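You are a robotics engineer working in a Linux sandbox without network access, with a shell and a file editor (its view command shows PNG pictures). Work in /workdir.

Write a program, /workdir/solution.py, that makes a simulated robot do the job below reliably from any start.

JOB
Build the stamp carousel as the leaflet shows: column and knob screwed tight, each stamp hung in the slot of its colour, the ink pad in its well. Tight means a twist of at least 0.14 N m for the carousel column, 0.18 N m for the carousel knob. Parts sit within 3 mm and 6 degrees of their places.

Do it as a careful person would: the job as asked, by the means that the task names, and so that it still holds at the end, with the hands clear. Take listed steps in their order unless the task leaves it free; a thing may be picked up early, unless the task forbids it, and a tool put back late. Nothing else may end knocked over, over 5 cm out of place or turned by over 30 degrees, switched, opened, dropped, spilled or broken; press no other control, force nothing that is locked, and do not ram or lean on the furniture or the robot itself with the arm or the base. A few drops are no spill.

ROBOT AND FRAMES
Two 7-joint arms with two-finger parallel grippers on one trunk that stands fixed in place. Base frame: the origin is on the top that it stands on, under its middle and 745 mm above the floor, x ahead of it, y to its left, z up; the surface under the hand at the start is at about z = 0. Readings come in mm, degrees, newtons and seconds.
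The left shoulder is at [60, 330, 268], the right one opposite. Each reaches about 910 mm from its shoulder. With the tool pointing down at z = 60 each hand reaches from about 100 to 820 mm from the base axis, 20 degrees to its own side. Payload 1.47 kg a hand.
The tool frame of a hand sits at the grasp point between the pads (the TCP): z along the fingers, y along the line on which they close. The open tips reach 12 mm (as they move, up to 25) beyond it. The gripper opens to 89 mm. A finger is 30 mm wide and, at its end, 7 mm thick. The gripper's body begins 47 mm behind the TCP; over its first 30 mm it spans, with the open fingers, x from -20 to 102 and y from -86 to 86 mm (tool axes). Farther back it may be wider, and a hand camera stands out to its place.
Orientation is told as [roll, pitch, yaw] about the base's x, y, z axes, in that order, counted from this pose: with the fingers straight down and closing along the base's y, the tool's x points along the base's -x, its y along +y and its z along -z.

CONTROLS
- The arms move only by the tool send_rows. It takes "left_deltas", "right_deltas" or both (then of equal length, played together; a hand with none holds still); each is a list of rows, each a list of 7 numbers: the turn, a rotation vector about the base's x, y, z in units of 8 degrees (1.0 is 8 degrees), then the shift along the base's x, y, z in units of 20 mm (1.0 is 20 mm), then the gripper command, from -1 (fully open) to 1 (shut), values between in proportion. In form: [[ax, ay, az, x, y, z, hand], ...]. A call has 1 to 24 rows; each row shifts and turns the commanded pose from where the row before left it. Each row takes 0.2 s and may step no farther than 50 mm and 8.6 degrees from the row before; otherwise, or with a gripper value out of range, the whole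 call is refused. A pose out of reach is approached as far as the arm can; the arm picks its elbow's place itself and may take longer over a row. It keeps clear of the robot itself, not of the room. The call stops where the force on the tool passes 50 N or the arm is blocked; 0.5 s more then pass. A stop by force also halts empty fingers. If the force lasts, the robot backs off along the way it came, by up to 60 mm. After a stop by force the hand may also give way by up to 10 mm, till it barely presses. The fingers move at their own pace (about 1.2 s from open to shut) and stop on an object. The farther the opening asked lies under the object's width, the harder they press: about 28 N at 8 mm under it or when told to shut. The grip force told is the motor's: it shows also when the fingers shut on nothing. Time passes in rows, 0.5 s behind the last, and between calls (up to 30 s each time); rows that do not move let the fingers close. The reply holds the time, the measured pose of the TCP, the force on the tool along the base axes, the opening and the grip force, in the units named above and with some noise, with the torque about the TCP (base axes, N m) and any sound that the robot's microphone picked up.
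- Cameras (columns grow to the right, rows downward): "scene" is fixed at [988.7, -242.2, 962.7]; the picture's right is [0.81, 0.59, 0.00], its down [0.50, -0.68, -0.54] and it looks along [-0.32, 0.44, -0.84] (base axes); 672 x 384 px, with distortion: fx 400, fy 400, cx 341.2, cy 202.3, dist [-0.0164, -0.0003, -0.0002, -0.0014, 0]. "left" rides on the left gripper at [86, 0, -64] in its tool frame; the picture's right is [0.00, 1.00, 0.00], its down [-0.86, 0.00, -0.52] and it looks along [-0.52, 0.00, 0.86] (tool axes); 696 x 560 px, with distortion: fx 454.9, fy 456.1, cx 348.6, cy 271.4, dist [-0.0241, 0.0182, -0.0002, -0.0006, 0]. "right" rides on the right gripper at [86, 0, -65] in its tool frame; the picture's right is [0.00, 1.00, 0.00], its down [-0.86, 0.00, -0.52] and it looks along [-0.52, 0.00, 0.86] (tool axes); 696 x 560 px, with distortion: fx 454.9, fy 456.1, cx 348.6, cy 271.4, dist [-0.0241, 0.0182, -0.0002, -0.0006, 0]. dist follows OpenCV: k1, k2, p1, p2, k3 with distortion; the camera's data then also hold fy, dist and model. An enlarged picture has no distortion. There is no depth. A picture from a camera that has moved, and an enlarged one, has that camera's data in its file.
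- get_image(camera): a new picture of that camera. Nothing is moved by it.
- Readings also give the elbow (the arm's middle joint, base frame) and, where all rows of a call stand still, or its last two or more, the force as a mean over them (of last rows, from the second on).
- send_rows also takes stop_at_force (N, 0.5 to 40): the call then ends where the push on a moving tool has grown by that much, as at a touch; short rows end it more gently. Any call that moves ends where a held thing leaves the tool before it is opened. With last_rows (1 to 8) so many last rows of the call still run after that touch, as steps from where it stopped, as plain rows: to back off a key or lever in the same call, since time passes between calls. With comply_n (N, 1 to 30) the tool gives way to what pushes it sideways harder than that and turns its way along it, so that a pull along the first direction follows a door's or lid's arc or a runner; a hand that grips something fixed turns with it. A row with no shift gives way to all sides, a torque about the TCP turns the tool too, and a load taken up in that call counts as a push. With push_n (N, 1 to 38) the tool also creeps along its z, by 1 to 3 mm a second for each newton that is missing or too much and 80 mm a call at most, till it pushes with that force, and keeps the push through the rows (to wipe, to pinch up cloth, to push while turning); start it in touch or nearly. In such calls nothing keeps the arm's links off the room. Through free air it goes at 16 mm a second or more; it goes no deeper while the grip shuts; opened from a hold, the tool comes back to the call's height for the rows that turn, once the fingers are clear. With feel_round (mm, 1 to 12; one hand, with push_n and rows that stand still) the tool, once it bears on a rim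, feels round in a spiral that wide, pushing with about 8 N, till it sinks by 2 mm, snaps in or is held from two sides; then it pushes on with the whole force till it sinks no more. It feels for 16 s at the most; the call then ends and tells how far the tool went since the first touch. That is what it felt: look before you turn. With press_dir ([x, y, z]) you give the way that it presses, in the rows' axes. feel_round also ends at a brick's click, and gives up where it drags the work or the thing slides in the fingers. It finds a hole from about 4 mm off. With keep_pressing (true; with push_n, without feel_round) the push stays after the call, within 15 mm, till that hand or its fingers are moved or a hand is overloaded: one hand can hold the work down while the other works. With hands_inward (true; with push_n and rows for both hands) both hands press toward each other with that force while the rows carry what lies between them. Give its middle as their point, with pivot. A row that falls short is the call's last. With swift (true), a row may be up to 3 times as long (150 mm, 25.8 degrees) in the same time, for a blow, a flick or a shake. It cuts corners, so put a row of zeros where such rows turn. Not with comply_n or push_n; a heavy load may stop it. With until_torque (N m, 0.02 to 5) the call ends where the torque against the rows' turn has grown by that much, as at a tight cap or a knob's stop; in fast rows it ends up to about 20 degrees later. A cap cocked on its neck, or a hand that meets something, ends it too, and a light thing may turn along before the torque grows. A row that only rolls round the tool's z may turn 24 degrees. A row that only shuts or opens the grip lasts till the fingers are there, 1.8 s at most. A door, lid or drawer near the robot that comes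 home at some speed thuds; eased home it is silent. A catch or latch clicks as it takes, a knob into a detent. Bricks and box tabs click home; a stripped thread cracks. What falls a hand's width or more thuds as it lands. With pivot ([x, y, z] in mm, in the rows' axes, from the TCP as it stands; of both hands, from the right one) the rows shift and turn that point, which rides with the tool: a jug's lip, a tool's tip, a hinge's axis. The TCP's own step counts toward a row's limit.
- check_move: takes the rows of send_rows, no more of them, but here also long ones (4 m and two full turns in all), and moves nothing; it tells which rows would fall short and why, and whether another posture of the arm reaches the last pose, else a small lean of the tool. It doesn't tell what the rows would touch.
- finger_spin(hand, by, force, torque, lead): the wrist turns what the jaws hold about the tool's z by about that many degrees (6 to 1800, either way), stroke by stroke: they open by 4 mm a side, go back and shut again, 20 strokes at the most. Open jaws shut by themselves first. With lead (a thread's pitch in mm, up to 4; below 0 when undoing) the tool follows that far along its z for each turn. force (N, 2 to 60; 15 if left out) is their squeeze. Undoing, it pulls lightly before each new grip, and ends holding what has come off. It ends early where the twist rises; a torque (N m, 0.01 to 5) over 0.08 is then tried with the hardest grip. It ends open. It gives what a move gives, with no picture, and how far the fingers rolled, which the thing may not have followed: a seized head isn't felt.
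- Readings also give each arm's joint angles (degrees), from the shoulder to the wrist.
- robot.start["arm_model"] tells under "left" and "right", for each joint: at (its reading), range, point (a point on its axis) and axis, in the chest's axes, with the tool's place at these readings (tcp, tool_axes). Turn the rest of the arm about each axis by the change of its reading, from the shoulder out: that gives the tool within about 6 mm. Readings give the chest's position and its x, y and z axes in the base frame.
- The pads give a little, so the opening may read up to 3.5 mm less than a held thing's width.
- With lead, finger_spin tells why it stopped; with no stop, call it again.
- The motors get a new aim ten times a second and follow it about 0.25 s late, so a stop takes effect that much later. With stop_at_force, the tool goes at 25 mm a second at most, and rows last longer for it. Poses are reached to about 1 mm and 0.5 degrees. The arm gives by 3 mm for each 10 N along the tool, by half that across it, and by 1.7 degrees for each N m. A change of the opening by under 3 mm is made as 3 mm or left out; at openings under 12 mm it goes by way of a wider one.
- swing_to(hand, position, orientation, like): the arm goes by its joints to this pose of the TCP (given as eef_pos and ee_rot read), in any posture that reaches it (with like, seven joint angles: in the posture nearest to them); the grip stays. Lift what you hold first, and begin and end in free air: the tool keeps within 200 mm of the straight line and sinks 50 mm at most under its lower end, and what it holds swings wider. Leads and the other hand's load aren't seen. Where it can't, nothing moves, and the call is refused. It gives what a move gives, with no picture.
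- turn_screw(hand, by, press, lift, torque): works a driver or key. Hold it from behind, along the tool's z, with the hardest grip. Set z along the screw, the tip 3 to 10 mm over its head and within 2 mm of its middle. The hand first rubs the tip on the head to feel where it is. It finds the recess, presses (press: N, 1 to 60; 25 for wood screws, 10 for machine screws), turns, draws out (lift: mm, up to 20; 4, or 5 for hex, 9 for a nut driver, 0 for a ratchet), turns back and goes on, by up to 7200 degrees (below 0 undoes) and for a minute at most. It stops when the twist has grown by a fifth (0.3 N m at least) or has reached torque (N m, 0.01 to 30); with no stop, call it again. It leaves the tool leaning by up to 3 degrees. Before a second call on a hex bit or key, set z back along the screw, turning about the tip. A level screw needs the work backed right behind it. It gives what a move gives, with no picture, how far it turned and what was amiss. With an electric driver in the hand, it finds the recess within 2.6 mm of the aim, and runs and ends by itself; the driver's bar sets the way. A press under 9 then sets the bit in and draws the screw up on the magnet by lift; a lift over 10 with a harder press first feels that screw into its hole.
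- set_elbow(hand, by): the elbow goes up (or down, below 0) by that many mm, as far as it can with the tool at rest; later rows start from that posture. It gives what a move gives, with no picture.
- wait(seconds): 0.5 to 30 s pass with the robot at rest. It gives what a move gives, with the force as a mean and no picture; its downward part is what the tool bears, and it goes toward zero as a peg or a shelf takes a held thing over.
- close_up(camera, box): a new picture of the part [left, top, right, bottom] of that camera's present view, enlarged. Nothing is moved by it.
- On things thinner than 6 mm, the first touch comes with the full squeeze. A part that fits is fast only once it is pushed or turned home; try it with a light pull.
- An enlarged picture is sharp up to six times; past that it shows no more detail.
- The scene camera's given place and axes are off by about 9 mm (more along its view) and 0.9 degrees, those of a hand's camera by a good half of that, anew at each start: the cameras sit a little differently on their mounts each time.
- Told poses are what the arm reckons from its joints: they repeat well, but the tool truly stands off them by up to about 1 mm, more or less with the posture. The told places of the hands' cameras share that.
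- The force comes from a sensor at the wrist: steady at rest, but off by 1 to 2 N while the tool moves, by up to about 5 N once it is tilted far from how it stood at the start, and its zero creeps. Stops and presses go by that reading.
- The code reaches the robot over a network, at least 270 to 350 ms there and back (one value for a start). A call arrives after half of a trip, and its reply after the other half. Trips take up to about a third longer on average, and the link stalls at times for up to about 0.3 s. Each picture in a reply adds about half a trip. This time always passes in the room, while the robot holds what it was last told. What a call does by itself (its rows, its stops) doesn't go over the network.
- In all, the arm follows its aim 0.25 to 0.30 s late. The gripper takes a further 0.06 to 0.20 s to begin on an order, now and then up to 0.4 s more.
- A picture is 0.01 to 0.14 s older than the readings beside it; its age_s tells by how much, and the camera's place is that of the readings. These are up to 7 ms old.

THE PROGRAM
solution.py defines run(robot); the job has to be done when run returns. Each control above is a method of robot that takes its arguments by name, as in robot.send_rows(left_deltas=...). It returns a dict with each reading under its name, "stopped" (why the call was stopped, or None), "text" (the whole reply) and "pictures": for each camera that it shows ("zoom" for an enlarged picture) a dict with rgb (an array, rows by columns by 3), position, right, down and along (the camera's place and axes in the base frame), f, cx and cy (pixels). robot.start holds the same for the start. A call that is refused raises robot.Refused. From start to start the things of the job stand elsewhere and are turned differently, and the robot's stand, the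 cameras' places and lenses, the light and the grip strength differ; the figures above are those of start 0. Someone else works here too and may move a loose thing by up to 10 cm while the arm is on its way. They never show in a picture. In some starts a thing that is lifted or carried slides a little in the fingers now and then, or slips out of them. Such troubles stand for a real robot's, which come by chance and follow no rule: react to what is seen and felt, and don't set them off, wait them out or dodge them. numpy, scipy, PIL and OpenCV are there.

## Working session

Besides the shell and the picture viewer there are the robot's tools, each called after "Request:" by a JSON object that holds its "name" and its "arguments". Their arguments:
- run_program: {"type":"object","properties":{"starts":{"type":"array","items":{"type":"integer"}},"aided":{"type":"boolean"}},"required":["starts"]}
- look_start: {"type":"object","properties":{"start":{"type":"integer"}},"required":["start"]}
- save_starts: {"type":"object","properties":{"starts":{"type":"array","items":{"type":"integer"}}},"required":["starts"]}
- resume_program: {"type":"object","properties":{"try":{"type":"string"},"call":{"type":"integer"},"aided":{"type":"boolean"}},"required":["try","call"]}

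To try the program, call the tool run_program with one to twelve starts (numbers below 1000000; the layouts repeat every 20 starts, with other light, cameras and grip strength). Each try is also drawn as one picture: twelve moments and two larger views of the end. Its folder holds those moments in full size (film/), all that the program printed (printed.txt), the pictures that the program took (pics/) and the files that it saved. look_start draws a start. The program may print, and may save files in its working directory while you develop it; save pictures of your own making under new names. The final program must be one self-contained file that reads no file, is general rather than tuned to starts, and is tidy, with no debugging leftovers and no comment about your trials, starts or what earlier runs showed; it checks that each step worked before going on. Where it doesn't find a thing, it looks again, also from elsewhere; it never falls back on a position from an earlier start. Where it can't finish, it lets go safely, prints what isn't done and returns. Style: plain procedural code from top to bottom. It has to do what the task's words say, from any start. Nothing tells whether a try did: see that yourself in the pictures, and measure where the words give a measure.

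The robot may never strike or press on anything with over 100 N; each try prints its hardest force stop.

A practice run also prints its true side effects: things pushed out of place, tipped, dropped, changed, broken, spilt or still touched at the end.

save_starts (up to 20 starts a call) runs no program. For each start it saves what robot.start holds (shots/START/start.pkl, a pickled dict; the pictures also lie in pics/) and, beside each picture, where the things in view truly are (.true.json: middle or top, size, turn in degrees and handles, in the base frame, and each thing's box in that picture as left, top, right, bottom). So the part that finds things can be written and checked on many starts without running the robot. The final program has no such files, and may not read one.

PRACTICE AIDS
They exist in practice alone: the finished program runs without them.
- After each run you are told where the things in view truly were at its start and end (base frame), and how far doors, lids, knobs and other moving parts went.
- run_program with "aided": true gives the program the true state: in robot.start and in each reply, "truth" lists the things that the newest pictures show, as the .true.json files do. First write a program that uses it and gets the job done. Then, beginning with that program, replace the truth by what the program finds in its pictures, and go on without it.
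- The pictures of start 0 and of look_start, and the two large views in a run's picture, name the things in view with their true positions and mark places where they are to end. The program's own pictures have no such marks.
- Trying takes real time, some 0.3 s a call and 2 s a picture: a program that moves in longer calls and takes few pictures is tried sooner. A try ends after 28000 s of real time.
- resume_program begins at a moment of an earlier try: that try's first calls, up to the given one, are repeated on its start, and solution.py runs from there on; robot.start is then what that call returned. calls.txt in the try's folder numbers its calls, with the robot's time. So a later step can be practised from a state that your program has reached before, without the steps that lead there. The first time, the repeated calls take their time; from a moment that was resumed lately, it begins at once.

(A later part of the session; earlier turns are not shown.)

```bash
cd /workdir && cat dev/p5.py
```

```text
# ---------------------------------------------------------------- looking round

LOOKOUTS = [("left", (540, 340, 330), -90), ("left", (550, 500, 320), 90), ("left", (540, 700, 320), -90),
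            ("left", (560, 0, 300), -90), ("right", (540, -260, 300), 90), ("left", (540, 160, 330), 90),
            ("left", (600, 540, 300), 180), ("right", (620, -120, 300), 180), ("left", (620, 260, 300), 180)]


def look_from(hand, pos, yaw):
    if not state["held"]:
        state["jaws"][hand] = FULL_OPENING
    travel(hand, np.array(pos, float), tool_rot(yaw))
    return look(hand)


def viewpoint(hand, point, roll, height, side=0.0):
    """A position and yaw from which the hand's camera, at this roll of the wrist, sees a point."""
    yaw = bearing(point - SHOULDER[hand]) - 180.0 + roll
    pos = point + tool_rot(yaw) @ [0.4 * (height + 64.0) - 86.0, side, -height]
    return drawn_in(hand, pos, 0.0, 630.0 - 0.6 * max(pos[2] - 220.0, 0.0)), yaw


def hand_for(point):
    return min(SHOULDER, key=lambda hand: np.linalg.norm(point - SHOULDER[hand]) - 100.0 * (hand == "left"))


def locate(name):
    """Looks for a thing whose place is not sure: round where it last was, then all over the table."""
    if name in things and name not in state["doubtful"]:
        return things[name]
    state["doubtful"].add(name)
    lookouts, views = LOOKOUTS, []
    if name in things:
        last = middle_of(things[name])
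        near = [(hand_for(last), *viewpoint(hand_for(last), last, roll, 280.0)) for roll in (70.0, -70.0)]
        lookouts = near + sorted(LOOKOUTS, key=lambda lookout: np.linalg.norm(lookout[1] - last))
    for lookout in lookouts:
        views.append(look_from(*lookout))
        review(views[-1])
        if name not in state["doubtful"] or not find([name], views[-3:], least=0.5):
            return things[name]
    if find([name], views, least=0.33):
        raise Trouble(f"the {name} is nowhere to be seen")
    return things[name]


def calibrate(hand, name, stations):
    """Learns how the hand's camera sits on its mount, from views all round a thing."""
    for _ in range(3):
        thing = locate(name)
        views = [look_from(hand, *viewpoint(hand, middle_of(thing), *station)) for station in stations]
        for start in (thing, moved(thing, turned=UP * 180.0, about=middle_of(thing)))[:1 + (name == "base")]:
            fitted, match = fit_flat(start, views, (20, 12, 8, 4, 2, 1), 20.0, calibrate=hand)
            note("calibrated", hand, fitted, match, state["mount"][hand], against_truth(fitted))  #DBG
            if match > 0.77:
                accept(fitted)
                return views
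            state["mount"][hand] = np.zeros(6)
        state["doubtful"].add(name)
    raise Trouble(f"the {hand} camera's views of the {name} do not agree")


def survey():
    """Calibrates both cameras, finds the parts and maps the table."""
    for hand in SHOULDER:
        shift(hand, UP * max(320.0 - tool_pose(hand)[0][2], 0.0))
    views = [look_from(*LOOKOUTS[0])]
    find(["base"], views)
    views += calibrate("left", "base", [(140, 270, 60), (47, 190, 60), (-46, 270, -60), (-139, 190, -60)])
    views += [look_from(*lookout) for lookout in LOOKOUTS[1:4]]
    find_leaflet(views)
    find(["wheel"], views[-1:])
    views += calibrate("right", "wheel", [(-110, 230), (0, 170), (110, 230)])
    views.append(look_from(*LOOKOUTS[4]))
    missing = find([name for name in ("pad", *STAMPS, *STACK) if name not in things], views[5:] + views[1:5:2])
    for lookout in LOOKOUTS[5:]:
        if missing:
            views.append(look_from(*lookout))
            missing = find(missing, views[-1:], least=0.5)
    state["ground"][:] = 0.0
    for view in views:
        map_ground(view)


# ---------------------------------------------------------------- gripping

# Where a part can be held: (from height, to height, width, how far the fingertips go past the middle).
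HOLDS = {"column": [(55, 95, 11.6, 13), (20, 48, 21.6, 8)], "ring": [(0, 8, 30, 3)], "wheel": [(6, 28, 24, 8)],
         "sleeve": [(0, 16, 20, 5)], "dish": [(0, 14, 58, 4)], "knob": [(20, 31, 27.4, 8.5), (0, 20, 13.2, 7)],
         "stamp": [(38, 59, 22, 7.5), (3, 13, 27.8, 5)], "pad": [(0, 20, 77, -2), (0, 20, 51, -2)]}
HOVER, LIFT, SPARE = 90.0, 75.0, 14.0  # spare: how much wider than a part the fingers are opened


def overlap(thing, hold, pos, rot):
    """How much of the line along which the pads would touch the thing lies on them."""
    low, high, width, _ = hold
    line = (thing["pos"] + np.arange(low + 0.5, high)[:, None] * thing["rot"][:, 2] - pos) @ rot
    return int(((np.abs(line[:, 0]) < 13.0) & (line[:, 2] < tip_length(width) - 2.0)).sum())


def surroundings(thing):
    """The obstacles round a thing, what the fingertips must stay above, and the table's roughness."""
    under = [name for name in things if name == "base" and lowest(thing) > BASE_TOP - 5.0]
    maps = obstacles(without=[thing["name"], *under])
    return maps, np.maximum(np.maximum(maps[..., 0] - 0.8, tops_of([thing])), lowest(thing)), roughness()


def grasp_pose(thing, hold, closing, lean):
    """The tool's pose that closes on a thing along about this direction, leaning about it."""
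    (low, high, width, depth), axis = hold, thing["rot"][:, 2]
    if abs(axis[2]) > 0.85:
        down, across = -axis * np.sign(axis[2]), unit(closing - (closing @ axis) * axis)
    else:
        down, across, depth = -UP, unit(np.cross(axis, UP)), max(depth, 8.0 if width < 40.0 else 3.0)
    if thing["kind"] == "pad":
        across = thing["rot"][:, int(width > 60.0)]
    across = across * np.sign(across @ closing)
    along = turn(across * lean) @ down
    return (on_axis(thing, (low + high) / 2) + along * (depth - tip_length(width)),
            np.column_stack([np.cross(across, along), across, along]))


def as_held(thing, hand, hold, pos, rot):
    """The thing in the tool's frame; of a plain tube, the end that faces the hand counts as its top."""
    if thing["kind"] in ("ring", "sleeve") and thing["rot"][:, 2] @ rot[:, 2] > 0.0:
        thing = moved(thing, turned=thing["rot"][:, 0] * 180.0, about=middle_of(thing))
    return dict(relative(thing, pos, rot), hand=hand, hold=hold, tries=0)


def make_grasp(thing, hand, hold, closing, lean, around):
    """A grasp, shifted and raised until the fingertips are clear, with its cost."""
    (pos, rot), (maps, floor, rough), width = grasp_pose(thing, hold, closing, lean), around, hold[2]
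    along, opening = rot[:, 2], min(width + SPARE, FULL_OPENING)
    fingers = np.vstack([pos + along * (tip_length(width) - tip_length(gap)) + hand_points(round(gap))[0] @ rot.T
                         for gap in (width + 10.0, opening)])
    offsets = [slide * unit(flat(rot[:, 0])) for slide in (0.0, 7.0, -7.0)]
    offset = min((aside + UP * max((floor[cells(fingers + aside)] + 1.0 - fingers[:, 2]).max(), 0.0) for aside in offsets),
                 key=lambda by: np.linalg.norm(by) + 10.0 * (overlap(thing, hold, pos + by, rot) < 4))
    pos, fingers = pos + offset, fingers + offset
    low_tips = fingers[fingers[:, 2] < lowest(thing) + 12.0]
    contact = overlap(thing, hold, pos, rot)
    across, _, ahead = corners_of(relative(thing, pos, rot)).T
    pokes_palm = ((ahead < -42.0) & (np.abs(across) < 62.0)).any()
    cost = IMPOSSIBLE if contact < 4 or pokes_palm else pose_cost(
        hand, [pos, pos - along * HOVER / 3, pos - along * HOVER, pos + UP * LIFT], rot, opening, maps)
    cost += (0.3 * max(7 - contact, 0) + 2.0 * HOLDS[thing["kind"]].index(hold) + 0.04 * abs(lean)
             + 4.0 * abs(rot[2, 1]) + 60.0 * rough[cells(low_tips)].max(initial=0.0)
             + 3.0 * sum(np.linalg.norm(turn_vector(rot @ failed.T)) % 180.0 < 35.0
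                         for failed in state["failed"].get(thing["name"], [])))
    return {"hand": hand, "hold": hold, "lean": lean, "pos": pos, "rot": rot, "cost": cost,
            "held": as_held(thing, hand, hold, pos, rot)}


def grasps(thing, hands, holds, leans):
    """The possible grasps of a thing, the easiest first."""
    around, found = surroundings(thing), []
    for hold in holds:
        if thing["kind"] == "pad":
            closings = [sign * thing["rot"][:, int(hold[2] > 60.0)] for sign in (1, -1)]
        elif abs(thing["rot"][2, 2]) > 0.85:
            closings = [heading(angle) for angle in range(0, 360, 15)]
        else:
            closings = [sign * np.cross(thing["rot"][:, 2], UP) for sign in (1, -1)]
        found += [make_grasp(thing, hand, hold, closing, lean, around) for hand in hands
                  for closing in closings for lean in leans
                  if abs(unit(closing)[2]) < 0.6 and np.linalg.norm(flat(thing["pos"] - SHOULDER[hand])) < 860.0]
    return sorted((grasp for grasp in found if grasp["cost"] < IMPOSSIBLE), key=lambda grasp: grasp["cost"])


def size_of(thing):
    return np.linalg.norm(corners_of(thing) - middle_of(thing), axis=1).max()


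def approach(grasp):
    """Hovers before a grasp and looks; returns it corrected, or None if the thing is not as thought."""
    hand, name = grasp["hand"], grasp["held"]["name"]
    before = things[name]
    state["jaws"][hand] = min(grasp["hold"][2] + SPARE, FULL_OPENING)
    travel(hand, grasp["pos"] - grasp["rot"][:, 2] * HOVER, grasp["rot"])
    wide = look(hand)
    review(wide)
    thing = things[name]
    if np.linalg.norm(middle_of(thing) - middle_of(before)) > 15.0:
        return None
    close = [look(hand, middle_of(thing), size_of(thing) + 10.0)]
    thing, score = polish(thing, close, (3, 1.5, 0.7), enough=0.65)
    if score < SURE_SCORES.get(thing["kind"], 0.7):
        rival = best_pose(name, [wide], all_rests(name))[0] or thing
        thing, score = max((thing, score), polish(rival, close, (3, 1.5, 0.7), enough=0.65), key=by_score)
    note("seen", thing, score, "was", before, against_truth(thing))  #DBG
    if score < 0.42:
        state["doubtful"].add(name)
        if find([name], [wide], least=0.5) or np.linalg.norm(things[name]["pos"] - before["pos"]) < 10.0:
            state["refuted"].setdefault(name, []).append(before["pos"])
            state["doubtful"].add(name)
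        return None
    accept(thing)
    if angle_between(thing["rot"][:, 2], before["rot"][:, 2]) > 20.0:
        return None
    better = make_grasp(thing, hand, grasp["hold"], grasp["rot"][:, 1], grasp["lean"], surroundings(thing))
    return better if better["cost"] < grasp["cost"] + 4.0 else None


def close_in(hand, pos, rot, way=45.0):
    """Moves along the fingers into a pose, feeling the last of the way; returns how far it fell short."""
    move(hand, pos - rot[:, 2] * way, rot)
    short = feel_along(hand, rot[:, 2] * way, force=5.0, step=4.0)
    if short:
        shift(hand, -rot[:, 2] * 2.0)
    return short


def grip(grasp):
    """Takes the thing with this grasp, and checks that it is between the fingers."""
    hand, hold, name = grasp["hand"], grasp["hold"], grasp["held"]["name"]
    deeper = 3.0 * min(len(state["failed"].get(name, [])), 2)  # a part that was missed may lie lower than it looks
    short = close_in(hand, grasp["pos"] + grasp["rot"][:, 2] * deeper, grasp["rot"])
    reached = overlap(things[name], hold, *tool_pose(hand)) >= 3
    if not reached or not -4.5 < set_jaws(hand, 0.0) - hold[2] < 2.5:
        note("missed", short, reached, reading(hand, "opening"))  #DBG
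        state["failed"].setdefault(name, []).append(grasp["rot"])
        set_jaws(hand, hold[2] + SPARE)
        shift(hand, -grasp["rot"][:, 2] * (HOVER - short))
        raise Trouble(f"the fingers did not get hold of the {name}")
    note("gripped", name, short, reading(hand, "opening"), reading(hand, "grip_force"))  #DBG
    state["held"] = as_held(things[name], hand, hold, *tool_pose(hand))
    del things[name]


def held_thing():
    """The held part where it now is; it must still be between the fingers."""
    held = state["held"]
    if reading(held["hand"], "opening") < held["hold"][2] - 5.0:
        raise Trouble(f"the {held['name']} slipped out of the fingers")
    return in_room(held, *tool_pose(held["hand"]))


def measure_held(view, blockers=()):
    """Measures how the part now sits in the fingers, as it may have slid or swung there."""
    thing, (pos, rot) = held_thing(), view["tool"]
    pinched, length = on_axis(thing, np.mean(thing["hold"][:2])), 2.0 * size_of(thing)
    changes = [(slide, swung) for slide in (0, 4, 8, 13, 18, 24) for swung in (0, 7, -7, 14, -14, 24, -24)
               if slide < length / 3.0] + [(0, 180)] * (thing["kind"] == "knob")
    best = (thing, 0.0)
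    for slide, swung in sorted(changes, key=lambda change: change[0] + min(abs(change[1]), 20) / 2.0):
        start = moved(moved(thing, -UP * slide), turned=rot[:, 1] * swung, about=pinched)
        fitted, match = fit(start, [view], (3, 1.5, 0.6), (3, 1, 2), (1, 5, 3), rot, blockers)
        best = max(best, (fitted, match - 0.002 * np.linalg.norm(middle_of(fitted) - middle_of(thing))), key=by_score)
        if best[1] > 0.85:
            break
    note("held", relative(best[0], pos, rot), best[1], "was", state["held"], against_truth(best[0]))  #DBG
    if best[1] < 0.4:
        raise Trouble(f"the {thing['name']} is not seen in the fingers")
    state["held"] = relative(best[0], pos, rot)


def let_go(spare=SPARE):
    thing = held_thing()
    set_jaws(thing["hand"], thing["hold"][2] + spare)
    state["held"] = None
    state["failed"].pop(thing["name"], None)
    things[thing["name"]] = new_thing(thing["name"], thing["pos"], thing["rot"])
    shift(thing["hand"], UP * 20.0, 7.0)
    shift(thing["hand"], UP * (LIFT - 20.0))


# ---------------------------------------------------------------- setting things down

def levelled(up, yaw):
    """The tool's orientation at this yaw in which a direction of its own frame points up."""
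    return turn(UP * yaw) @ turn(swing(TOOL_DOWN @ up, UP)) @ TOOL_DOWN


def free_spots(hand, radius, maps, origin):
    """Clear and even spots on the table that the left hand reaches well, as (cost, point)."""
    taken = (maps[..., 0] > 0.0).astype(np.float32)
    reach = {side: np.linalg.norm(GRID - SHOULDER[side][:2], axis=-1) for side in SHOULDER}
    cost = (300.0 * cv2.dilate(roughness(), disc(radius + 8.0)) + 300.0 * cv2.blur(roughness(), (int(radius) + 1,) * 2)
            + 0.015 * np.maximum(np.abs(reach["left"] - 520.0) - 50.0, 0.0) + 4.0 * cv2.blur(taken, (70, 70))
            + 0.003 * np.linalg.norm(GRID - origin[:2], axis=-1)
            + IMPOSSIBLE * (cv2.dilate(taken, disc(radius + 4.0)) + (reach["left"] > 670.0) + (reach[hand] > 690.0)))
    for point in state["bad spots"]:
        cost += 10.0 * (np.linalg.norm(GRID - point[:2], axis=-1) < 40.0)
    spots = []
    while len(spots) < 8 and cost.min() < IMPOSSIBLE:
        point = GRID.reshape(-1, 2)[cost.argmin()]
        spots.append((float(cost.min()), np.array([*point, 0.0])))
        cost[np.linalg.norm(GRID - point, axis=-1) < 35.0] = IMPOSSIBLE
    return spots


def resting_pose(held, rot, spot):
    """Where the tool stands when the held part touches the table at a spot, and the part there."""
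    thing = in_room(held, np.zeros(3), rot)
    pos = spot - flat(middle_of(thing)) - UP * lowest(thing)
    return pos, moved(thing, pos)


def resting_way(held):
    """How the held part is best set down: which direction of the tool's frame points up, and the cost.

    It may rest upright, on its side or head down; a flat one may also be left aslant, to settle by itself.
    """
    axis = held["rot"][:, 2]
    side, slant = unit(np.cross([0.0, 1.0, 0.0], axis)), angle_between(axis, -UP) - 40.0
    ways = [(0.0, axis), (60.0, -axis)]
    if held["kind"] not in ("ring", "wheel") and held["hold"] != HOLDS["pad"][1]:
        ways.append((12.0, -side * np.sign(side[2])))
    if held["kind"] in ("ring", "dish", "pad") and 10.0 < slant < 42.0:
        ways.append((0.12 * slant, turn(unit(swing(axis, -UP)) * slant) @ axis))
    best = (None, IMPOSSIBLE)
    for cost, up in ways:
        rot, lean = levelled(up, 0.0), angle_between(up, -UP)
        tips = (resting_pose(held, rot, np.zeros(3))[0] + hand_points(round(held["hold"][2]))[0] @ rot.T)[:, 2].min()
        if lean < 63.0 and tips > -8.0:
            cost += 0.04 * lean + 0.4 * max(lean - 50.0, 0.0) + 0.4 * max(1.0 - tips, 0.0)
            best = min(best, (up, cost), key=by_score)
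    return best


def raising_cost(thing, maps):
    """How hard it will be to grip a lying part so that the left hand can stand it up."""
    hold, across = HOLDS[thing["kind"]][0], np.cross(thing["rot"][:, 2], UP)
    poses = [grasp_pose(thing, hold, sign * across, sign * -45.0) for sign in (1, -1)]
    return min(pose_cost("left", [pos + UP * 8.0, pos - rot[:, 2] * HOVER], rot, hold[2] + SPARE, maps)
               for pos, rot in poses)


def plan_rest(held, origin, maps):
    """The best spot, not far from the origin, and turn of the tool for setting the held part down."""
    (up, way_cost), hand = resting_way(held), held["hand"]
    opening, best = min(held["hold"][2] + SPARE, FULL_OPENING), {"cost": IMPOSSIBLE}
    if way_cost >= IMPOSSIBLE:
        return best
    radius = np.linalg.norm(corners_of(resting_pose(held, levelled(up, 0.0), np.zeros(3))[1])[:, :2], axis=1).max()
    for spot_cost, spot in free_spots(hand, radius, maps, origin):
        for yaw in range(0, 360, 20):
            rot = levelled(up, yaw)
            pos, thing = resting_pose(held, rot, spot)
            cost = way_cost + spot_cost + pose_cost(hand, [pos, pos + UP * (BOARD_TOP + LIFT)], rot, opening, maps)
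            if cost < best["cost"] and 45.0 < tilt_of(thing) < 135.0:
                cost += raising_cost(thing, maps)
            if cost < best["cost"]:
                best = {"cost": cost, "rot": rot, "spot": spot, "thing": thing}
    return best


def set_down():
    """Sets the held part down gently on a free spot."""
    hand = state["held"]["hand"]
    for _ in range(4):
        plan = plan_rest(state["held"], held_thing()["pos"], obstacles())
        if plan["cost"] >= IMPOSSIBLE:
            break
        note("rest", plan["thing"], plan["cost"], yaw_and_lean(plan["rot"]))  #DBG
        travel(hand, resting_pose(state["held"], plan["rot"], plan["spot"])[0] + UP * (BOARD_TOP + LIFT), plan["rot"])
        planned = held_thing()
        measure_held(look(hand, middle_of(planned), size_of(planned) + 12.0))
        rot = turn(swing(held_thing()["rot"][:, 2], plan["thing"]["rot"][:, 2])) @ plan["rot"]
        if np.linalg.norm(turn_vector(rot @ plan["rot"].T)) > 8.0:
            continue
        move(hand, resting_pose(state["held"], rot, plan["spot"])[0] + UP * 34.0, rot)
        touched = feel_along(hand, -UP * 60.0, enough=BOARD_TOP + 28.0)
        note("touch", touched, held_thing(), reading(hand, "wrist_force"))  #DBG
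        if touched and lowest(held_thing()) < BOARD_TOP + 9.0:
            state["tried"].discard(planned["name"])
            if 8.0 < tilt_of(held_thing()) < 60.0:
                state["doubtful"].add(planned["name"])
            return let_go()
        state["bad spots"].append(plan["spot"])
        shift(hand, UP * LIFT)
    raise Trouble(f"there is no place to set the {state['held']['name']} down")


def plan_relay(thing):
    """The grasp, of either hand, that best brings a part nearer or nearer to upright."""
    options = grasps(thing, SHOULDER, HOLDS[thing["kind"]], (0, -15, 15, -25, 25, -35, 35, -45, 45, -55, 55))
    options = [(grasp, grasp["cost"] + resting_way(grasp["held"])[1]) for grasp in options]
    maps, tried, best = obstacles(without=[thing["name"]]), set(), (None, IMPOSSIBLE)
    for grasp, least_cost in sorted(options, key=by_score):
        key = (grasp["hand"], grasp["hold"], *np.round(grasp["held"]["rot"][:, 2], 1))
        if key not in tried and len(tried) < 12 and least_cost < best[1] - 3.0:
            tried.add(key)
            best = min(best, (grasp, grasp["cost"] + plan_rest(grasp["held"], thing["pos"], maps)["cost"]), key=by_score)
    return best[0]
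```

```bash
cd /workdir && cat dev/p1.py dev/p2.py
```

```text
"""Builds the stamp carousel as its leaflet shows.

The left hand assembles; the right hand passes it the parts that lie beyond its reach.
Every part is found by matching a model of its shape to the hand cameras' pictures, is
measured again in the fingers, and is checked in its place before the next step begins.
Lengths are in mm, angles in degrees, and poses in the robot's base frame.
"""
import functools

import cv2
import numpy as np
from scipy.spatial.transform import Rotation

# ---------------------------------------------------------------- the parts

# Round parts as stacked tubes (from height, to height, inner radius, outer radius).
TUBES = {
    "column": [(0, 49.6, 0, 10.8), (49.6, 102.6, 0, 5.8), (102.6, 118.6, 0, 2.8)],
    "ring": [(0, 8, 6.3, 15)],
    "wheel": [(6, 28, 6.3, 12)],
    "sleeve": [(0, 16, 6.3, 10)],
    "dish": [(0, 14, 25.8, 28.9), (0, 4, 3.35, 25.8)],
    "knob": [(0, 20, 3, 6.6), (20, 31.2, 0, 13.7)],
    "stamp": [(0, 3, 0, 13), (3, 13.3, 0, 13.9), (13.3, 38, 0, 4.5), (38, 58.6, 0, 11)],
}
COLOURS = ["yellow", "green", "teal", "blue", "purple", "pink", "red", "orange"]  # round the wheel
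BASE_HALF, BASE_TOP = np.array([130.0, 85.0]), 18.0
STUD, STUD_TOP = np.array([-45.0, 0.0]), 32.0
WELL, WELL_HALF = np.array([85.0, -20.0]), np.array([26.1, 39.1])
PAD_HALF, TIN_HALF, LABEL_HALF = np.array([25.5, 38.5]), np.array([25.0, 38.0]), np.array([18.0, 30.0])
LID_RIM, PAD_TOP = 13.5, 20.0
WHEEL_RADIUS, PLATE_TOP, HANG_RADIUS = 75.0, 6.0, 58.0
BOARD_TOP = 8.0
LEAFLET_HALF, LEAFLET_DEPTH, LEAFLET_TOP = 210.0, 193.0, (-150.0, 260.0)  # it stands as a wedge

# ---------------------------------------------------------------- the robot

UP = np.array([0.0, 0.0, 1.0])
TOOL_DOWN = np.diag([-1.0, 1.0, -1.0])
FULL_OPENING = 89.0
SHOULDER = {"left": np.array([60.0, 330.0, 268.0]), "right": np.array([60.0, -330.0, 268.0])}
ROLL_SIGN = {"left": 1.0, "right": -1.0}
UPPER_ARM, FOREARM, WRIST_OFFSET, WRIST_TO_TCP = 297.7, 351.2, 76.0, 246.5

state = {}  # the robot, its newest readings, the cameras' corrections and the jaws' commands
things = {}  # name -> what is known of that thing: kind, pos, rot


class Trouble(Exception):
    """A step did not go as meant; it is looked at again and repeated."""


# ---------------------------------------------------------------- geometry

def unit(v):
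    return v / (np.linalg.norm(v, axis=-1, keepdims=True) + 1e-12)


def flat(v):
    return np.array([v[0], v[1], 0.0])


def turn(vector):
    return cv2.Rodrigues(np.radians(np.array(vector, float)))[0]


def turn_vector(rot):
    return Rotation.from_matrix(rot).as_rotvec(degrees=True)


def heading(angle):
    return np.array([np.cos(np.radians(angle)), np.sin(np.radians(angle)), 0.0])


def bearing(v):
    return np.degrees(np.arctan2(v[1], v[0]))


def wrap(angle):
    return (angle + 180.0) % 360.0 - 180.0


def angle_between(a, b):
    return np.degrees(np.arctan2(np.linalg.norm(np.cross(a, b)), a @ b))


def swing(a, b):
    """The rotation vector of the shortest turn from direction a to direction b."""
    axis = np.cross(a, b)
    if np.linalg.norm(axis) < 1e-9:
        axis = np.cross(a, [0.6, 0.8, 0.0])
    return unit(axis) * angle_between(a, b)


def tool_rot(yaw, lean=(0.0, 0.0, 0.0)):
    return turn(lean) @ turn(UP * yaw) @ TOOL_DOWN


def yaw_and_lean(rot):
    lean = swing(-UP, rot[:, 2])
    return bearing((turn(lean).T @ rot @ TOOL_DOWN)[:, 0]), lean


def new_thing(name, pos, rot):
    return {"name": name, "kind": name.split()[-1], "pos": np.array(pos, float), "rot": np.array(rot, float)}


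def on_axis(thing, height):
    return thing["pos"] + thing["rot"][:, 2] * height


def moved(thing, by=(0.0, 0.0, 0.0), turned=(0.0, 0.0, 0.0), about=0.0):
    return dict(thing, pos=about + turn(turned) @ (thing["pos"] - about) + by, rot=turn(turned) @ thing["rot"])


def relative(thing, pos, rot):
    """The thing as seen from a frame, such as the tool's."""
    return dict(thing, pos=rot.T @ (thing["pos"] - pos), rot=rot.T @ thing["rot"])


def in_room(thing, pos, rot):
    return dict(thing, pos=pos + rot @ thing["pos"], rot=rot @ thing["rot"])


def tilt_of(thing):
    return angle_between(thing["rot"][:, 2], UP)


def tip_length(opening):
    """How far the fingertips stand beyond the TCP at this opening."""
    return 25.0 - 13.0 * (max(opening - 15.0, 0.0) / 74.0) ** 2.5


def rectangle(middle, half):
    return middle + half * np.array([[-1, -1], [1, -1], [1, 1], [-1, 1]])


def prism(corners, low, high):
    return np.array([[x, y, z] for z in (low, high) for x, y in corners], float)


@functools.cache
def pieces(kind):
    """The corners of the convex pieces that make up a thing, in its own frame."""
    circle = np.array([heading(angle)[:2] for angle in range(0, 360, 15)])
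    if kind == "base":
        return [prism(rectangle(0, BASE_HALF), 0, BASE_TOP), prism(STUD + 4 * circle, BASE_TOP, STUD_TOP)]
    if kind == "pad":
        return [prism(rectangle(0, PAD_HALF), 0, PAD_TOP)]
    if kind == "leaflet":
        profile = np.vstack([np.linspace(corner, LEAFLET_TOP, 30) for corner in ((0, 0), (-LEAFLET_DEPTH, 0))])
        return [np.array([[x, y, z] for x, z in profile for y in np.linspace(-LEAFLET_HALF, LEAFLET_HALF, 36)])]
    plate = [prism(WHEEL_RADIUS * circle, 0, PLATE_TOP)] if kind == "wheel" else []
    return plate + [prism(outer * circle, low, high) for low, high, _, outer in TUBES[kind]]


def corners_of(thing):
    return thing["pos"] + np.vstack(pieces(thing["kind"])) @ thing["rot"].T


def middle_of(thing):
    corners = corners_of(thing)
    return (corners.min(0) + corners.max(0)) / 2


def lowest(thing):
    return corners_of(thing)[:, 2].min()


def hand_boxes(opening):
    """The hand as boxes in the tool frame, fingers first: their middles and half sizes."""
    tip, face = tip_length(opening), opening / 2
    finger = [(-15.5, 15.5, face, face + 7, tip - 9, tip), (-15.5, 15.5, face, face + 14, -49, tip - 9),
              (-13, 13, face, face + 30, -60, tip - 40), (-8, 8, face, face + 51, -85, tip - 55)]
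    bounds = finger + [(x0, x1, -y1, -y0, z0, z1) for x0, x1, y0, y1, z0, z1 in finger]
    bounds += [(-22, 28, -52, 52, -80, -47), (-57, 40, -53, 53, -180, -80),
               (20, 109, -15, 15, -130, -66), (-48, 48, -48, 48, -292, -180)]
    bounds = np.array(bounds, float).reshape(-1, 3, 2)
    return bounds.mean(2), np.ptp(bounds, axis=2) / 2


def posture(hand, pos, rot):
    """Estimates the arm's posture at this pose, elbow up; None if it is out of reach."""
    along = rot[:, 2]
    out = unit(flat(pos - SHOULDER[hand]))
    for _ in range(5):
        out = unit(out - (out @ along) * along)
        wrist = pos - WRIST_TO_TCP * along - WRIST_OFFSET * out
        line = wrist - SHOULDER[hand]
        span = np.clip(np.linalg.norm(line), 150.0, UPPER_ARM + FOREARM - 0.1)
        rise = np.arcsin(unit(line)[2]) + np.arccos(
            (UPPER_ARM ** 2 + span ** 2 - FOREARM ** 2) / (2 * UPPER_ARM * span))
        ahead = unit(flat(line))
        elbow = SHOULDER[hand] + UPPER_ARM * (np.cos(rise) * ahead + np.sin(rise) * UP)
        out = forearm = turn(np.cross(UP, ahead) * 12.75) @ unit(wrist - elbow)
    if span > UPPER_ARM + FOREARM - 14.0:
        return None
    return {"elbow": elbow, "wrist": wrist, "bearing": bearing(ahead),
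            "stoop": 79.8 - np.degrees(rise), "bend": angle_between(forearm, along),
            "roll": np.degrees(np.arctan2(forearm @ rot[:, 1], forearm @ rot[:, 0]))}


# ---------------------------------------------------------------- moving

def order(name, **arguments):
    try:
        reply = getattr(state["robot"], name)(**arguments)
    except state["robot"].Refused as refusal:
        raise Trouble(f"the robot refused: {refusal}") from None
    if "left_eef_pos" in reply:
        state["readings"] = reply
    return reply


def reading(hand, name):
    return np.array(state["readings"][f"{hand}_{name}"], float)[()]


def tool_pose(hand):
    rot = Rotation.from_euler("xyz", reading(hand, "ee_rot"), degrees=True).as_matrix()
    return reading(hand, "eef_pos"), rot @ TOOL_DOWN


def send(hand, steps, **options):
    """Plays (turn, shift) steps, and returns the last reply; a stop ends them."""
    grip = float(np.clip(1.0 - 2.0 * state["jaws"][hand] / FULL_OPENING, -1.0, 1.0))
    rows = [[*(np.array(t) / 8.0).tolist(), *(np.array(s) / 20.0).tolist(), grip] for t, s in steps]
    for first in range(0, len(rows), 24):
        reply = order("send_rows", **{f"{hand}_deltas": rows[first:first + 24]}, **options)
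        if reply["stopped"]:
            break
    return reply


def stand_still(hand, rows, **options):
    return send(hand, [(np.zeros(3), np.zeros(3))] * rows, **options)


def shift(hand, vector, step=20.0, **options):
    count = max(1, int(np.ceil(np.linalg.norm(vector) / step)))
    return send(hand, [(np.zeros(3), np.array(vector) / count)] * count, **options)


def follow(hand, poses):
    """Takes the tool through these poses, one a row."""
    track = [tool_pose(hand), *poses]
    reply = send(hand, [(turn_vector(rot @ last_rot.T), pos - last)
                        for (last, last_rot), (pos, rot) in zip(track, track[1:])])
    (here, here_rot), (pos, rot) = tool_pose(hand), poses[-1]
    if len(poses) > 6: note("  at", hand, pos, yaw_and_lean(rot), "err", here - pos, "j", reading(hand, "joint angles"), "est", [(posture(hand, pos, rot) or {}).get(k) for k in ("stoop", "bend", "roll")])  #DBG
    if reply["stopped"]:
        raise Trouble(reply["stopped"])
    if np.linalg.norm(here - pos) > 6.0 or np.linalg.norm(turn_vector(here_rot @ rot.T)) > 3.0:
        raise Trouble(f"the {hand} arm fell short")


def move(hand, pos, rot, step=20.0):
    """Goes straight to a pose nearby."""
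    start, start_rot = tool_pose(hand)
    sweep = turn_vector(rot @ start_rot.T)
    count = 1 + int(max(np.linalg.norm(pos - start) / step, np.linalg.norm(sweep) / 6.0))
    follow(hand, [(start + share * (pos - start), turn(share * sweep) @ start_rot)
                  for share in np.linspace(0, 1, count + 1)[1:]])


def turn_about(hand, point, angle):
    """Turns the tool about the plumb line through a point."""
    pos, rot = tool_pose(hand)
    turns = [turn(UP * part) for part in np.linspace(0, angle, 2 + int(abs(angle) / 4.0))[1:]]
    follow(hand, [(point + part @ (pos - point), part @ rot) for part in turns] + 2 * [
        (point + turns[-1] @ (pos - point), turns[-1] @ rot)])


def feel_along(hand, vector, force=4.0, step=2.5, enough=0.0):
    """Moves by a vector until the tool touches something; returns how far it stopped short.

    A touch counts if it comes twice at the same place, or no more than enough before the end.
    """
    goal, way, left = tool_pose(hand)[0] + vector, unit(vector), np.linalg.norm(vector)
    for attempt in range(5):
        stopped = shift(hand, way * left, step, stop_at_force=force)["stopped"]
        before, left = left, (goal - tool_pose(hand)[0]) @ way
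        if not stopped:
            return 0.0
        if left < max(enough, 0.5) or (attempt and before - left < 1.5):
            break
    return max(left, 0.1)


def set_jaws(hand, opening):
    """Asks for this opening, and returns the one that the fingers came to."""
    state["jaws"][hand] = opening
    stand_still(hand, 1)
    return reading(hand, "opening")


def raise_elbow(hand):
    """A high elbow keeps the upper arm off the leaflet and the wrist within its range."""
    arm = posture(hand, *tool_pose(hand))
    if not arm or reading(hand, "elbow")[2] < arm["elbow"][2] - 7.0:
        order("set_elbow", hand=hand, by=120)


# ---------------------------------------------------------------- pictures

CAMERA_ON_TOOL = np.array([86.0, 0.0, -64.0])
WOOD = np.array([150.0, 120.0, 80.0])  # pictures are balanced so that the table shows this colour
GRADES = 32.0  # to spare memory they are kept as whole numbers, with this many steps to a grey level


def make_view(hand, picture):
    """A picture without distortion, with what is needed to project into it."""
    lens = np.array([[picture["f"], 0.0, picture["cx"]],
                     [0.0, picture.get("fy", picture["f"]), picture["cy"]], [0.0, 0.0, 1.0]])
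    rgb = picture["rgb"].astype(np.float32)
    if picture.get("dist") is not None:
        maps = cv2.initUndistortRectifyMap(lens, np.array(picture["dist"], float), None, lens,
                                           rgb.shape[1::-1], cv2.CV_32FC1)
        rgb = cv2.remap(rgb, *maps, cv2.INTER_LINEAR, borderMode=cv2.BORDER_REPLICATE)
        state["lens"] = lens, rgb.shape[1::-1]
    if hand not in state["gain"]:
        state["gain"][hand] = white_balance(rgb)
    return {"hand": hand, "rgb": (rgb * state["gain"][hand] * GRADES + 0.5).astype(np.uint16), "lens": lens,
            "place": np.array(picture["position"], float),
            "axes": np.array([picture["right"], picture["down"], picture["along"]], float),
            "tool": tool_pose(hand), "opening": reading(hand, "opening")}


def white_balance(rgb):
    """The gains that give the wood, which fills most of the picture, its usual colour."""
    pixels = cv2.blur(rgb[:rgb.shape[0] * 3 // 5], (5, 5))[::4, ::4].reshape(-1, 3) + 1.0
    pixels = pixels[pixels.sum(1) > np.percentile(pixels.sum(1), 55)]
    return (WOOD / np.median(pixels, axis=0)).astype(np.float32)


def camera_of(view):
    """The camera's place and axes, corrected for how it sits on its mount."""
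    mount = state["mount"][view["hand"]]
    return view["place"] + mount[:3] @ view["axes"], turn(mount[3:]).T @ view["axes"]


def project(view, points):
    place, axes = camera_of(view)
    seen = (points - place) @ axes.T @ view["lens"].T
    return seen[..., :2] / np.maximum(seen[..., 2:], 1.0)


def sight_line(view, pixel):
    place, axes = camera_of(view)
    return place, unit(np.linalg.solve(view["lens"], [*pixel, 1.0]) @ axes)


def point_at_height(view, pixel, height):
    place, direction = sight_line(view, pixel)
    return place + direction * (height - place[2]) / min(direction[2], -0.05)


def pixel_size(view, point):
    place, axes = camera_of(view)
    return max((point - place) @ axes[2], 20.0) / view["lens"][0, 0]


def in_picture(view, pixels, margin=3.0):
    return ((pixels >= margin) & (pixels < np.array(view["rgb"].shape[1::-1]) - 1 - margin)).all(-1)


def look(hand, point=None, half=None):
    """Takes a picture with the hand's camera, enlarged round a point if one is given."""
    if point is not None:
        pos, rot = tool_pose(hand)
        lens, size = state["lens"]
        now = {"hand": hand, "lens": lens, "place": pos + rot @ CAMERA_ON_TOOL,
               "axes": np.array([[0, 1, 0], [-0.8556, 0, -0.5176], [-0.5176, 0, 0.8556]]) @ rot.T}
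        radius = np.clip(half / pixel_size(now, point), 47.0, None)
        if radius < 0.45 * size[1]:
            middle = np.clip(project(now, point), radius, np.array(size) - radius)
            box = [int(v) for v in (*(middle - radius), *(middle + radius))]
            return make_view(hand, order("close_up", camera=hand, box=box)["pictures"]["zoom"])
    return make_view(hand, order("get_image", camera=hand)["pictures"][hand])


# ---------------------------------------------------------------- the parts' edges

def polygon_edges(corners, height, spacing, eye=None):
    """Points and directions along a level polygon; with an eye, only on its sides that face away."""
    points, directions = [np.zeros((0, 3))], [np.zeros((0, 3))]
    for a, b in zip(corners, np.roll(corners, -1, axis=0)):
        side = flat(b - a)
        if eye is None or np.cross(side, flat(eye[:2] - a))[2] > 0:
            count = max(2, int(np.linalg.norm(side) / spacing))
            points.append([*a, height] + np.linspace(0, 1, count + 2)[1:-1, None] * side)
            directions.append(np.tile(unit(side), (count, 1)))
    return np.vstack(points), np.vstack(directions)


def tube_edges(tubes, eye, spacing):
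    """Points and directions along the rims and the side outlines of stacked tubes."""
    points, directions = [], []
    rims = {(z, r) for low, high, inner, outer in tubes for z in (low, high) for r in (inner, outer)}
    for height, radius in sorted(rims):
        if radius > 0:
            angles = np.linspace(0, 2 * np.pi, max(16, int(6.3 * radius / spacing)), endpoint=False)
            x, y = np.cos(angles), np.sin(angles)
            points.append(np.array([radius * x, radius * y, np.full(len(x), height)]).T)
            directions.append(np.array([-y, x, 0 * x]).T)
    steep = np.hypot(*eye[:2]) / np.linalg.norm(eye)
    for low, high, _, radius in tubes:
        heights = np.linspace(low, high, max(2, int(steep * (high - low) / spacing)) + 2)[1:-1]
        spread = np.degrees(np.arccos(min(radius / (np.hypot(*eye[:2]) + 1e-6), 1.0)))
        for side in (-spread, spread):
            points.append(radius * heading(bearing(eye) + side) + heights[:, None] * UP)
            directions.append(np.tile(UP, (len(heights), 1)))
    return np.vstack(points), np.vstack(directions)


def wheel_patch(slot):
    corners = np.array([[19.8, -6.7], [44.4, -15.3], [44.4, 15.3], [19.8, 6.7]])
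    return corners @ turn(UP * 45.0 * slot)[:2, :2].T


def hidden_by(thing, points, eye):
    """Which points a part hides from the eye."""
    start = (points - thing["pos"]) @ thing["rot"]
    ray = unit(eye - points) @ thing["rot"]
    hidden = np.zeros(len(points), bool)
    reach = np.r_[np.arange(0.5, 6.0, 0.7), np.arange(6.0, 60.0, 2.0), np.arange(60.0, 170.0, 4.0)]
    x, y, height = start.T[..., None] + ray.T[..., None] * reach
    radius = np.sqrt(x * x + y * y)
    if thing["kind"] == "pad":
        return ((np.abs(x) < TIN_HALF[0]) & (np.abs(y) < TIN_HALF[1]) & (height > 1.0) & (height < PAD_TOP - 1.0)).any(1)
    plate = [(0, PLATE_TOP, 6.3, WHEEL_RADIUS)] if thing["kind"] == "wheel" else []
    for low, high, inner, outer in TUBES.get(thing["kind"], []) + plate:
        hidden |= ((height > low + 0.03) & (height < high - 0.03)
                   & (radius >= inner * 1.003) & (radius < outer - 0.03)).any(1)
    return hidden


def hidden_by_fingers(view, points):
    pos, rot = view["tool"]
    ends = (points - pos) @ rot
    rays = CAMERA_ON_TOOL - ends
    shares = np.clip((np.linspace(-16.5, 16.5, 8) - ends[:, :1]) / np.maximum(rays[:, :1], 1.0), 0.0, 1.0)
    samples = ends[:, None] + rays[:, None] * shares[..., None]
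    return ((np.abs(samples[..., 0]) < 17.0) & (samples[..., 2] < tip_length(view["opening"]) + 1.5)
            & (np.abs(np.abs(samples[..., 1]) - view["opening"] / 2 - 20.0) < 20.0)).any(1)


def visible_edges(thing, view, spacing, blockers=()):
    """Points on the thing's edges that the view should show, and their directions, in its frame."""
    place = camera_of(view)[0]
    eye = (place - thing["pos"]) @ thing["rot"]
    if thing["kind"] == "base":
        edges = [polygon_edges(rectangle(0, BASE_HALF), BASE_TOP, 4 * spacing, eye),
                 polygon_edges(rectangle(WELL, WELL_HALF), BASE_TOP, 4 * spacing)]
    elif thing["kind"] == "pad":
        edges = [polygon_edges(rectangle(0, LABEL_HALF), PAD_TOP, 2 * spacing),
                 polygon_edges(rectangle(0, PAD_HALF), PAD_TOP - 1.0, 2 * spacing, eye if eye[2] > PAD_TOP else None),
                 polygon_edges(rectangle(0, PAD_HALF), LID_RIM, 3 * spacing),
                 polygon_edges(rectangle(0, TIN_HALF), 1.0, 3 * spacing)]
        if 45.0 < tilt_of(thing) < 135.0:
            edges += [(np.linspace([*corner, 2.0], [*corner, PAD_TOP - 2.0], 6), np.tile(UP, (6, 1)))
                      for corner in rectangle(0, TIN_HALF)]
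    elif thing["kind"] == "leaflet":
        corner, slope = np.array([0.0, LEAFLET_HALF, 0.0]), np.insert(LEAFLET_TOP, 1, 0.0)
        edges = [(np.linspace(start, start + side, 40), np.tile(unit(side), (40, 1)))
                 for start, side in ((-corner, 2 * corner), (-corner, slope), (corner, slope))]
    else:
        edges = [tube_edges(TUBES[thing["kind"]], eye, spacing)]
    if thing["kind"] == "wheel":
        edges += [polygon_edges(wheel_patch(slot), PLATE_TOP, 3 * spacing) for slot in range(8)]
    own_points, directions = (np.vstack(part) for part in zip(*edges))
    points = thing["pos"] + own_points @ thing["rot"].T
    hidden = hidden_by_fingers(view, points) | ~in_picture(view, project(view, points))
    for blocker in (thing, *blockers):
        hidden |= hidden_by(blocker, points, place)
    return own_points[~hidden], directions[~hidden]


def edge_normals(view, points, directions):
    pixels = project(view, points)
    along = unit(project(view, points + 0.1 * directions) - pixels)
    return pixels, along[:, ::-1] * [-1.0, 1.0]


# ---------------------------------------------------------------- fitting a model to pictures

def nearest_edges(view, pixels, normals, reach):
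    """How far along its normal each pixel has an edge (pixels), and how clear that is (0 to 1)."""
    step = 0.5 if reach <= 5 else 1.0 if reach <= 14 else 2.0
    if step not in view:
        view[step] = cv2.GaussianBlur(view["rgb"], (0, 0), 0.4 + step)
    offsets = step * np.arange(-int(reach / step) - 3, int(reach / step) + 4)
    profile = 0.0
    for side in (-3 * step, 0.0, 3 * step):
        grid = (pixels + side * normals[:, ::-1] * [1, -1])[:, None] + offsets[:, None] * normals[:, None]
        profile = profile + cv2.remap(view[step], grid.astype(np.float32), None, cv2.INTER_LINEAR,
                                      borderMode=cv2.BORDER_REPLICATE) / (3.0 * GRADES)
    slope = np.linalg.norm(profile[:, 4:] - profile[:, :-4], axis=2)
    slope /= 0.5 + profile[:, 2:-2].mean(2) / 200.0
    offsets = offsets[2:-2]
    left, middle, right = slope[:, :-2], slope[:, 1:-1], slope[:, 2:]
    merit = np.sqrt(middle) * ((middle >= left) & (middle > right))
    best = np.argmax(merit * np.exp(-(offsets[1:-1] / reach) ** 2), axis=1)
    a, b, c, merit = (v[np.arange(len(best)), best] for v in (left, middle, right, merit))
    fine = np.clip(0.5 * (a - c) / np.minimum(a - 2 * b + c, -1e-6), -0.5, 0.5)
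    return offsets[1:-1][best] + fine * step, np.clip((merit ** 2 - 4.0) / 12.0, 0.0, 1.0)


def edge_pulls(thing, view, edges, reach):
    """For each edge point: how the poses of thing and camera move it, its miss, weight and match."""
    size = pixel_size(view, thing["pos"])
    levers, directions = (part @ thing["rot"].T for part in edges)
    pixels, normals = edge_normals(view, thing["pos"] + levers, directions)
    span = max(reach / size, 1.5)
    miss, clear = nearest_edges(view, pixels, normals, span)
    place, axes = camera_of(view)
    seen = (thing["pos"] + levers - place) @ axes.T
    pull = np.column_stack([normals, -(normals * seen[:, :2]).sum(1) / seen[:, 2]]) * view["lens"][0, 0] / seen[:, 2:]
    return (np.hstack([pull @ axes, np.radians(np.cross(levers, pull @ axes))]),
            -np.hstack([pull, np.radians(np.cross(seen, pull))]), miss,
            clear / (1.0 + (miss / (0.4 * span)) ** 2) / (1.0 + 0.3 * span) ** 2,
            (clear > 0.2) & (np.abs(miss) < max(1.0, 0.5 / size)))


def fit(thing, views, reaches, pos_spread, rot_spread, frame=np.eye(3), blockers=(), calibrate=None):
    """Moves the model onto the edges in the views; returns it with the share of edges that match.

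    The edges are sought ever nearer (reaches, mm). The spreads tell how far the thing may lie
    from the given pose, along the axes of frame. With calibrate, that hand's camera is fitted too.
    """
    first = thing
    prior = np.r_[np.ones(3) * pos_spread, np.ones(3) * rot_spread, 6.0, 6.0, 12.0, 0.7, 0.7, 0.7] ** -2
    for reach in reaches:
        outlines = [(view, visible_edges(thing, view, 1.3, blockers)) for view in views]
        outlines = [(view, edges) for view, edges in outlines if len(edges[0]) >= 5]
        if not outlines:
            return thing, 0.0
        for _ in range(4):
            by_thing, by_camera, misses, weights, matched = map(np.concatenate, zip(
                *(edge_pulls(thing, view, edges, reach) for view, edges in outlines)))
            rows = np.hstack([by_thing[:, :3] @ frame, by_thing[:, 3:] @ frame, by_camera * bool(calibrate)])
            away = np.concatenate([(thing["pos"] - first["pos"]) @ frame,
                                   turn_vector(thing["rot"] @ first["rot"].T) @ frame,
                                   state["mount"].get(calibrate, np.zeros(6))])
            change = np.linalg.solve(rows.T * weights @ rows + np.diag(prior), rows.T * weights @ misses - prior * away)
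            thing = moved(thing, frame @ change[:3], frame @ change[3:6], about=thing["pos"])
            if calibrate:
                state["mount"][calibrate] = state["mount"][calibrate] + change[6:]
            if np.abs(change).max() < 0.05 * reach:
                break
    return thing, float(matched.mean())
```

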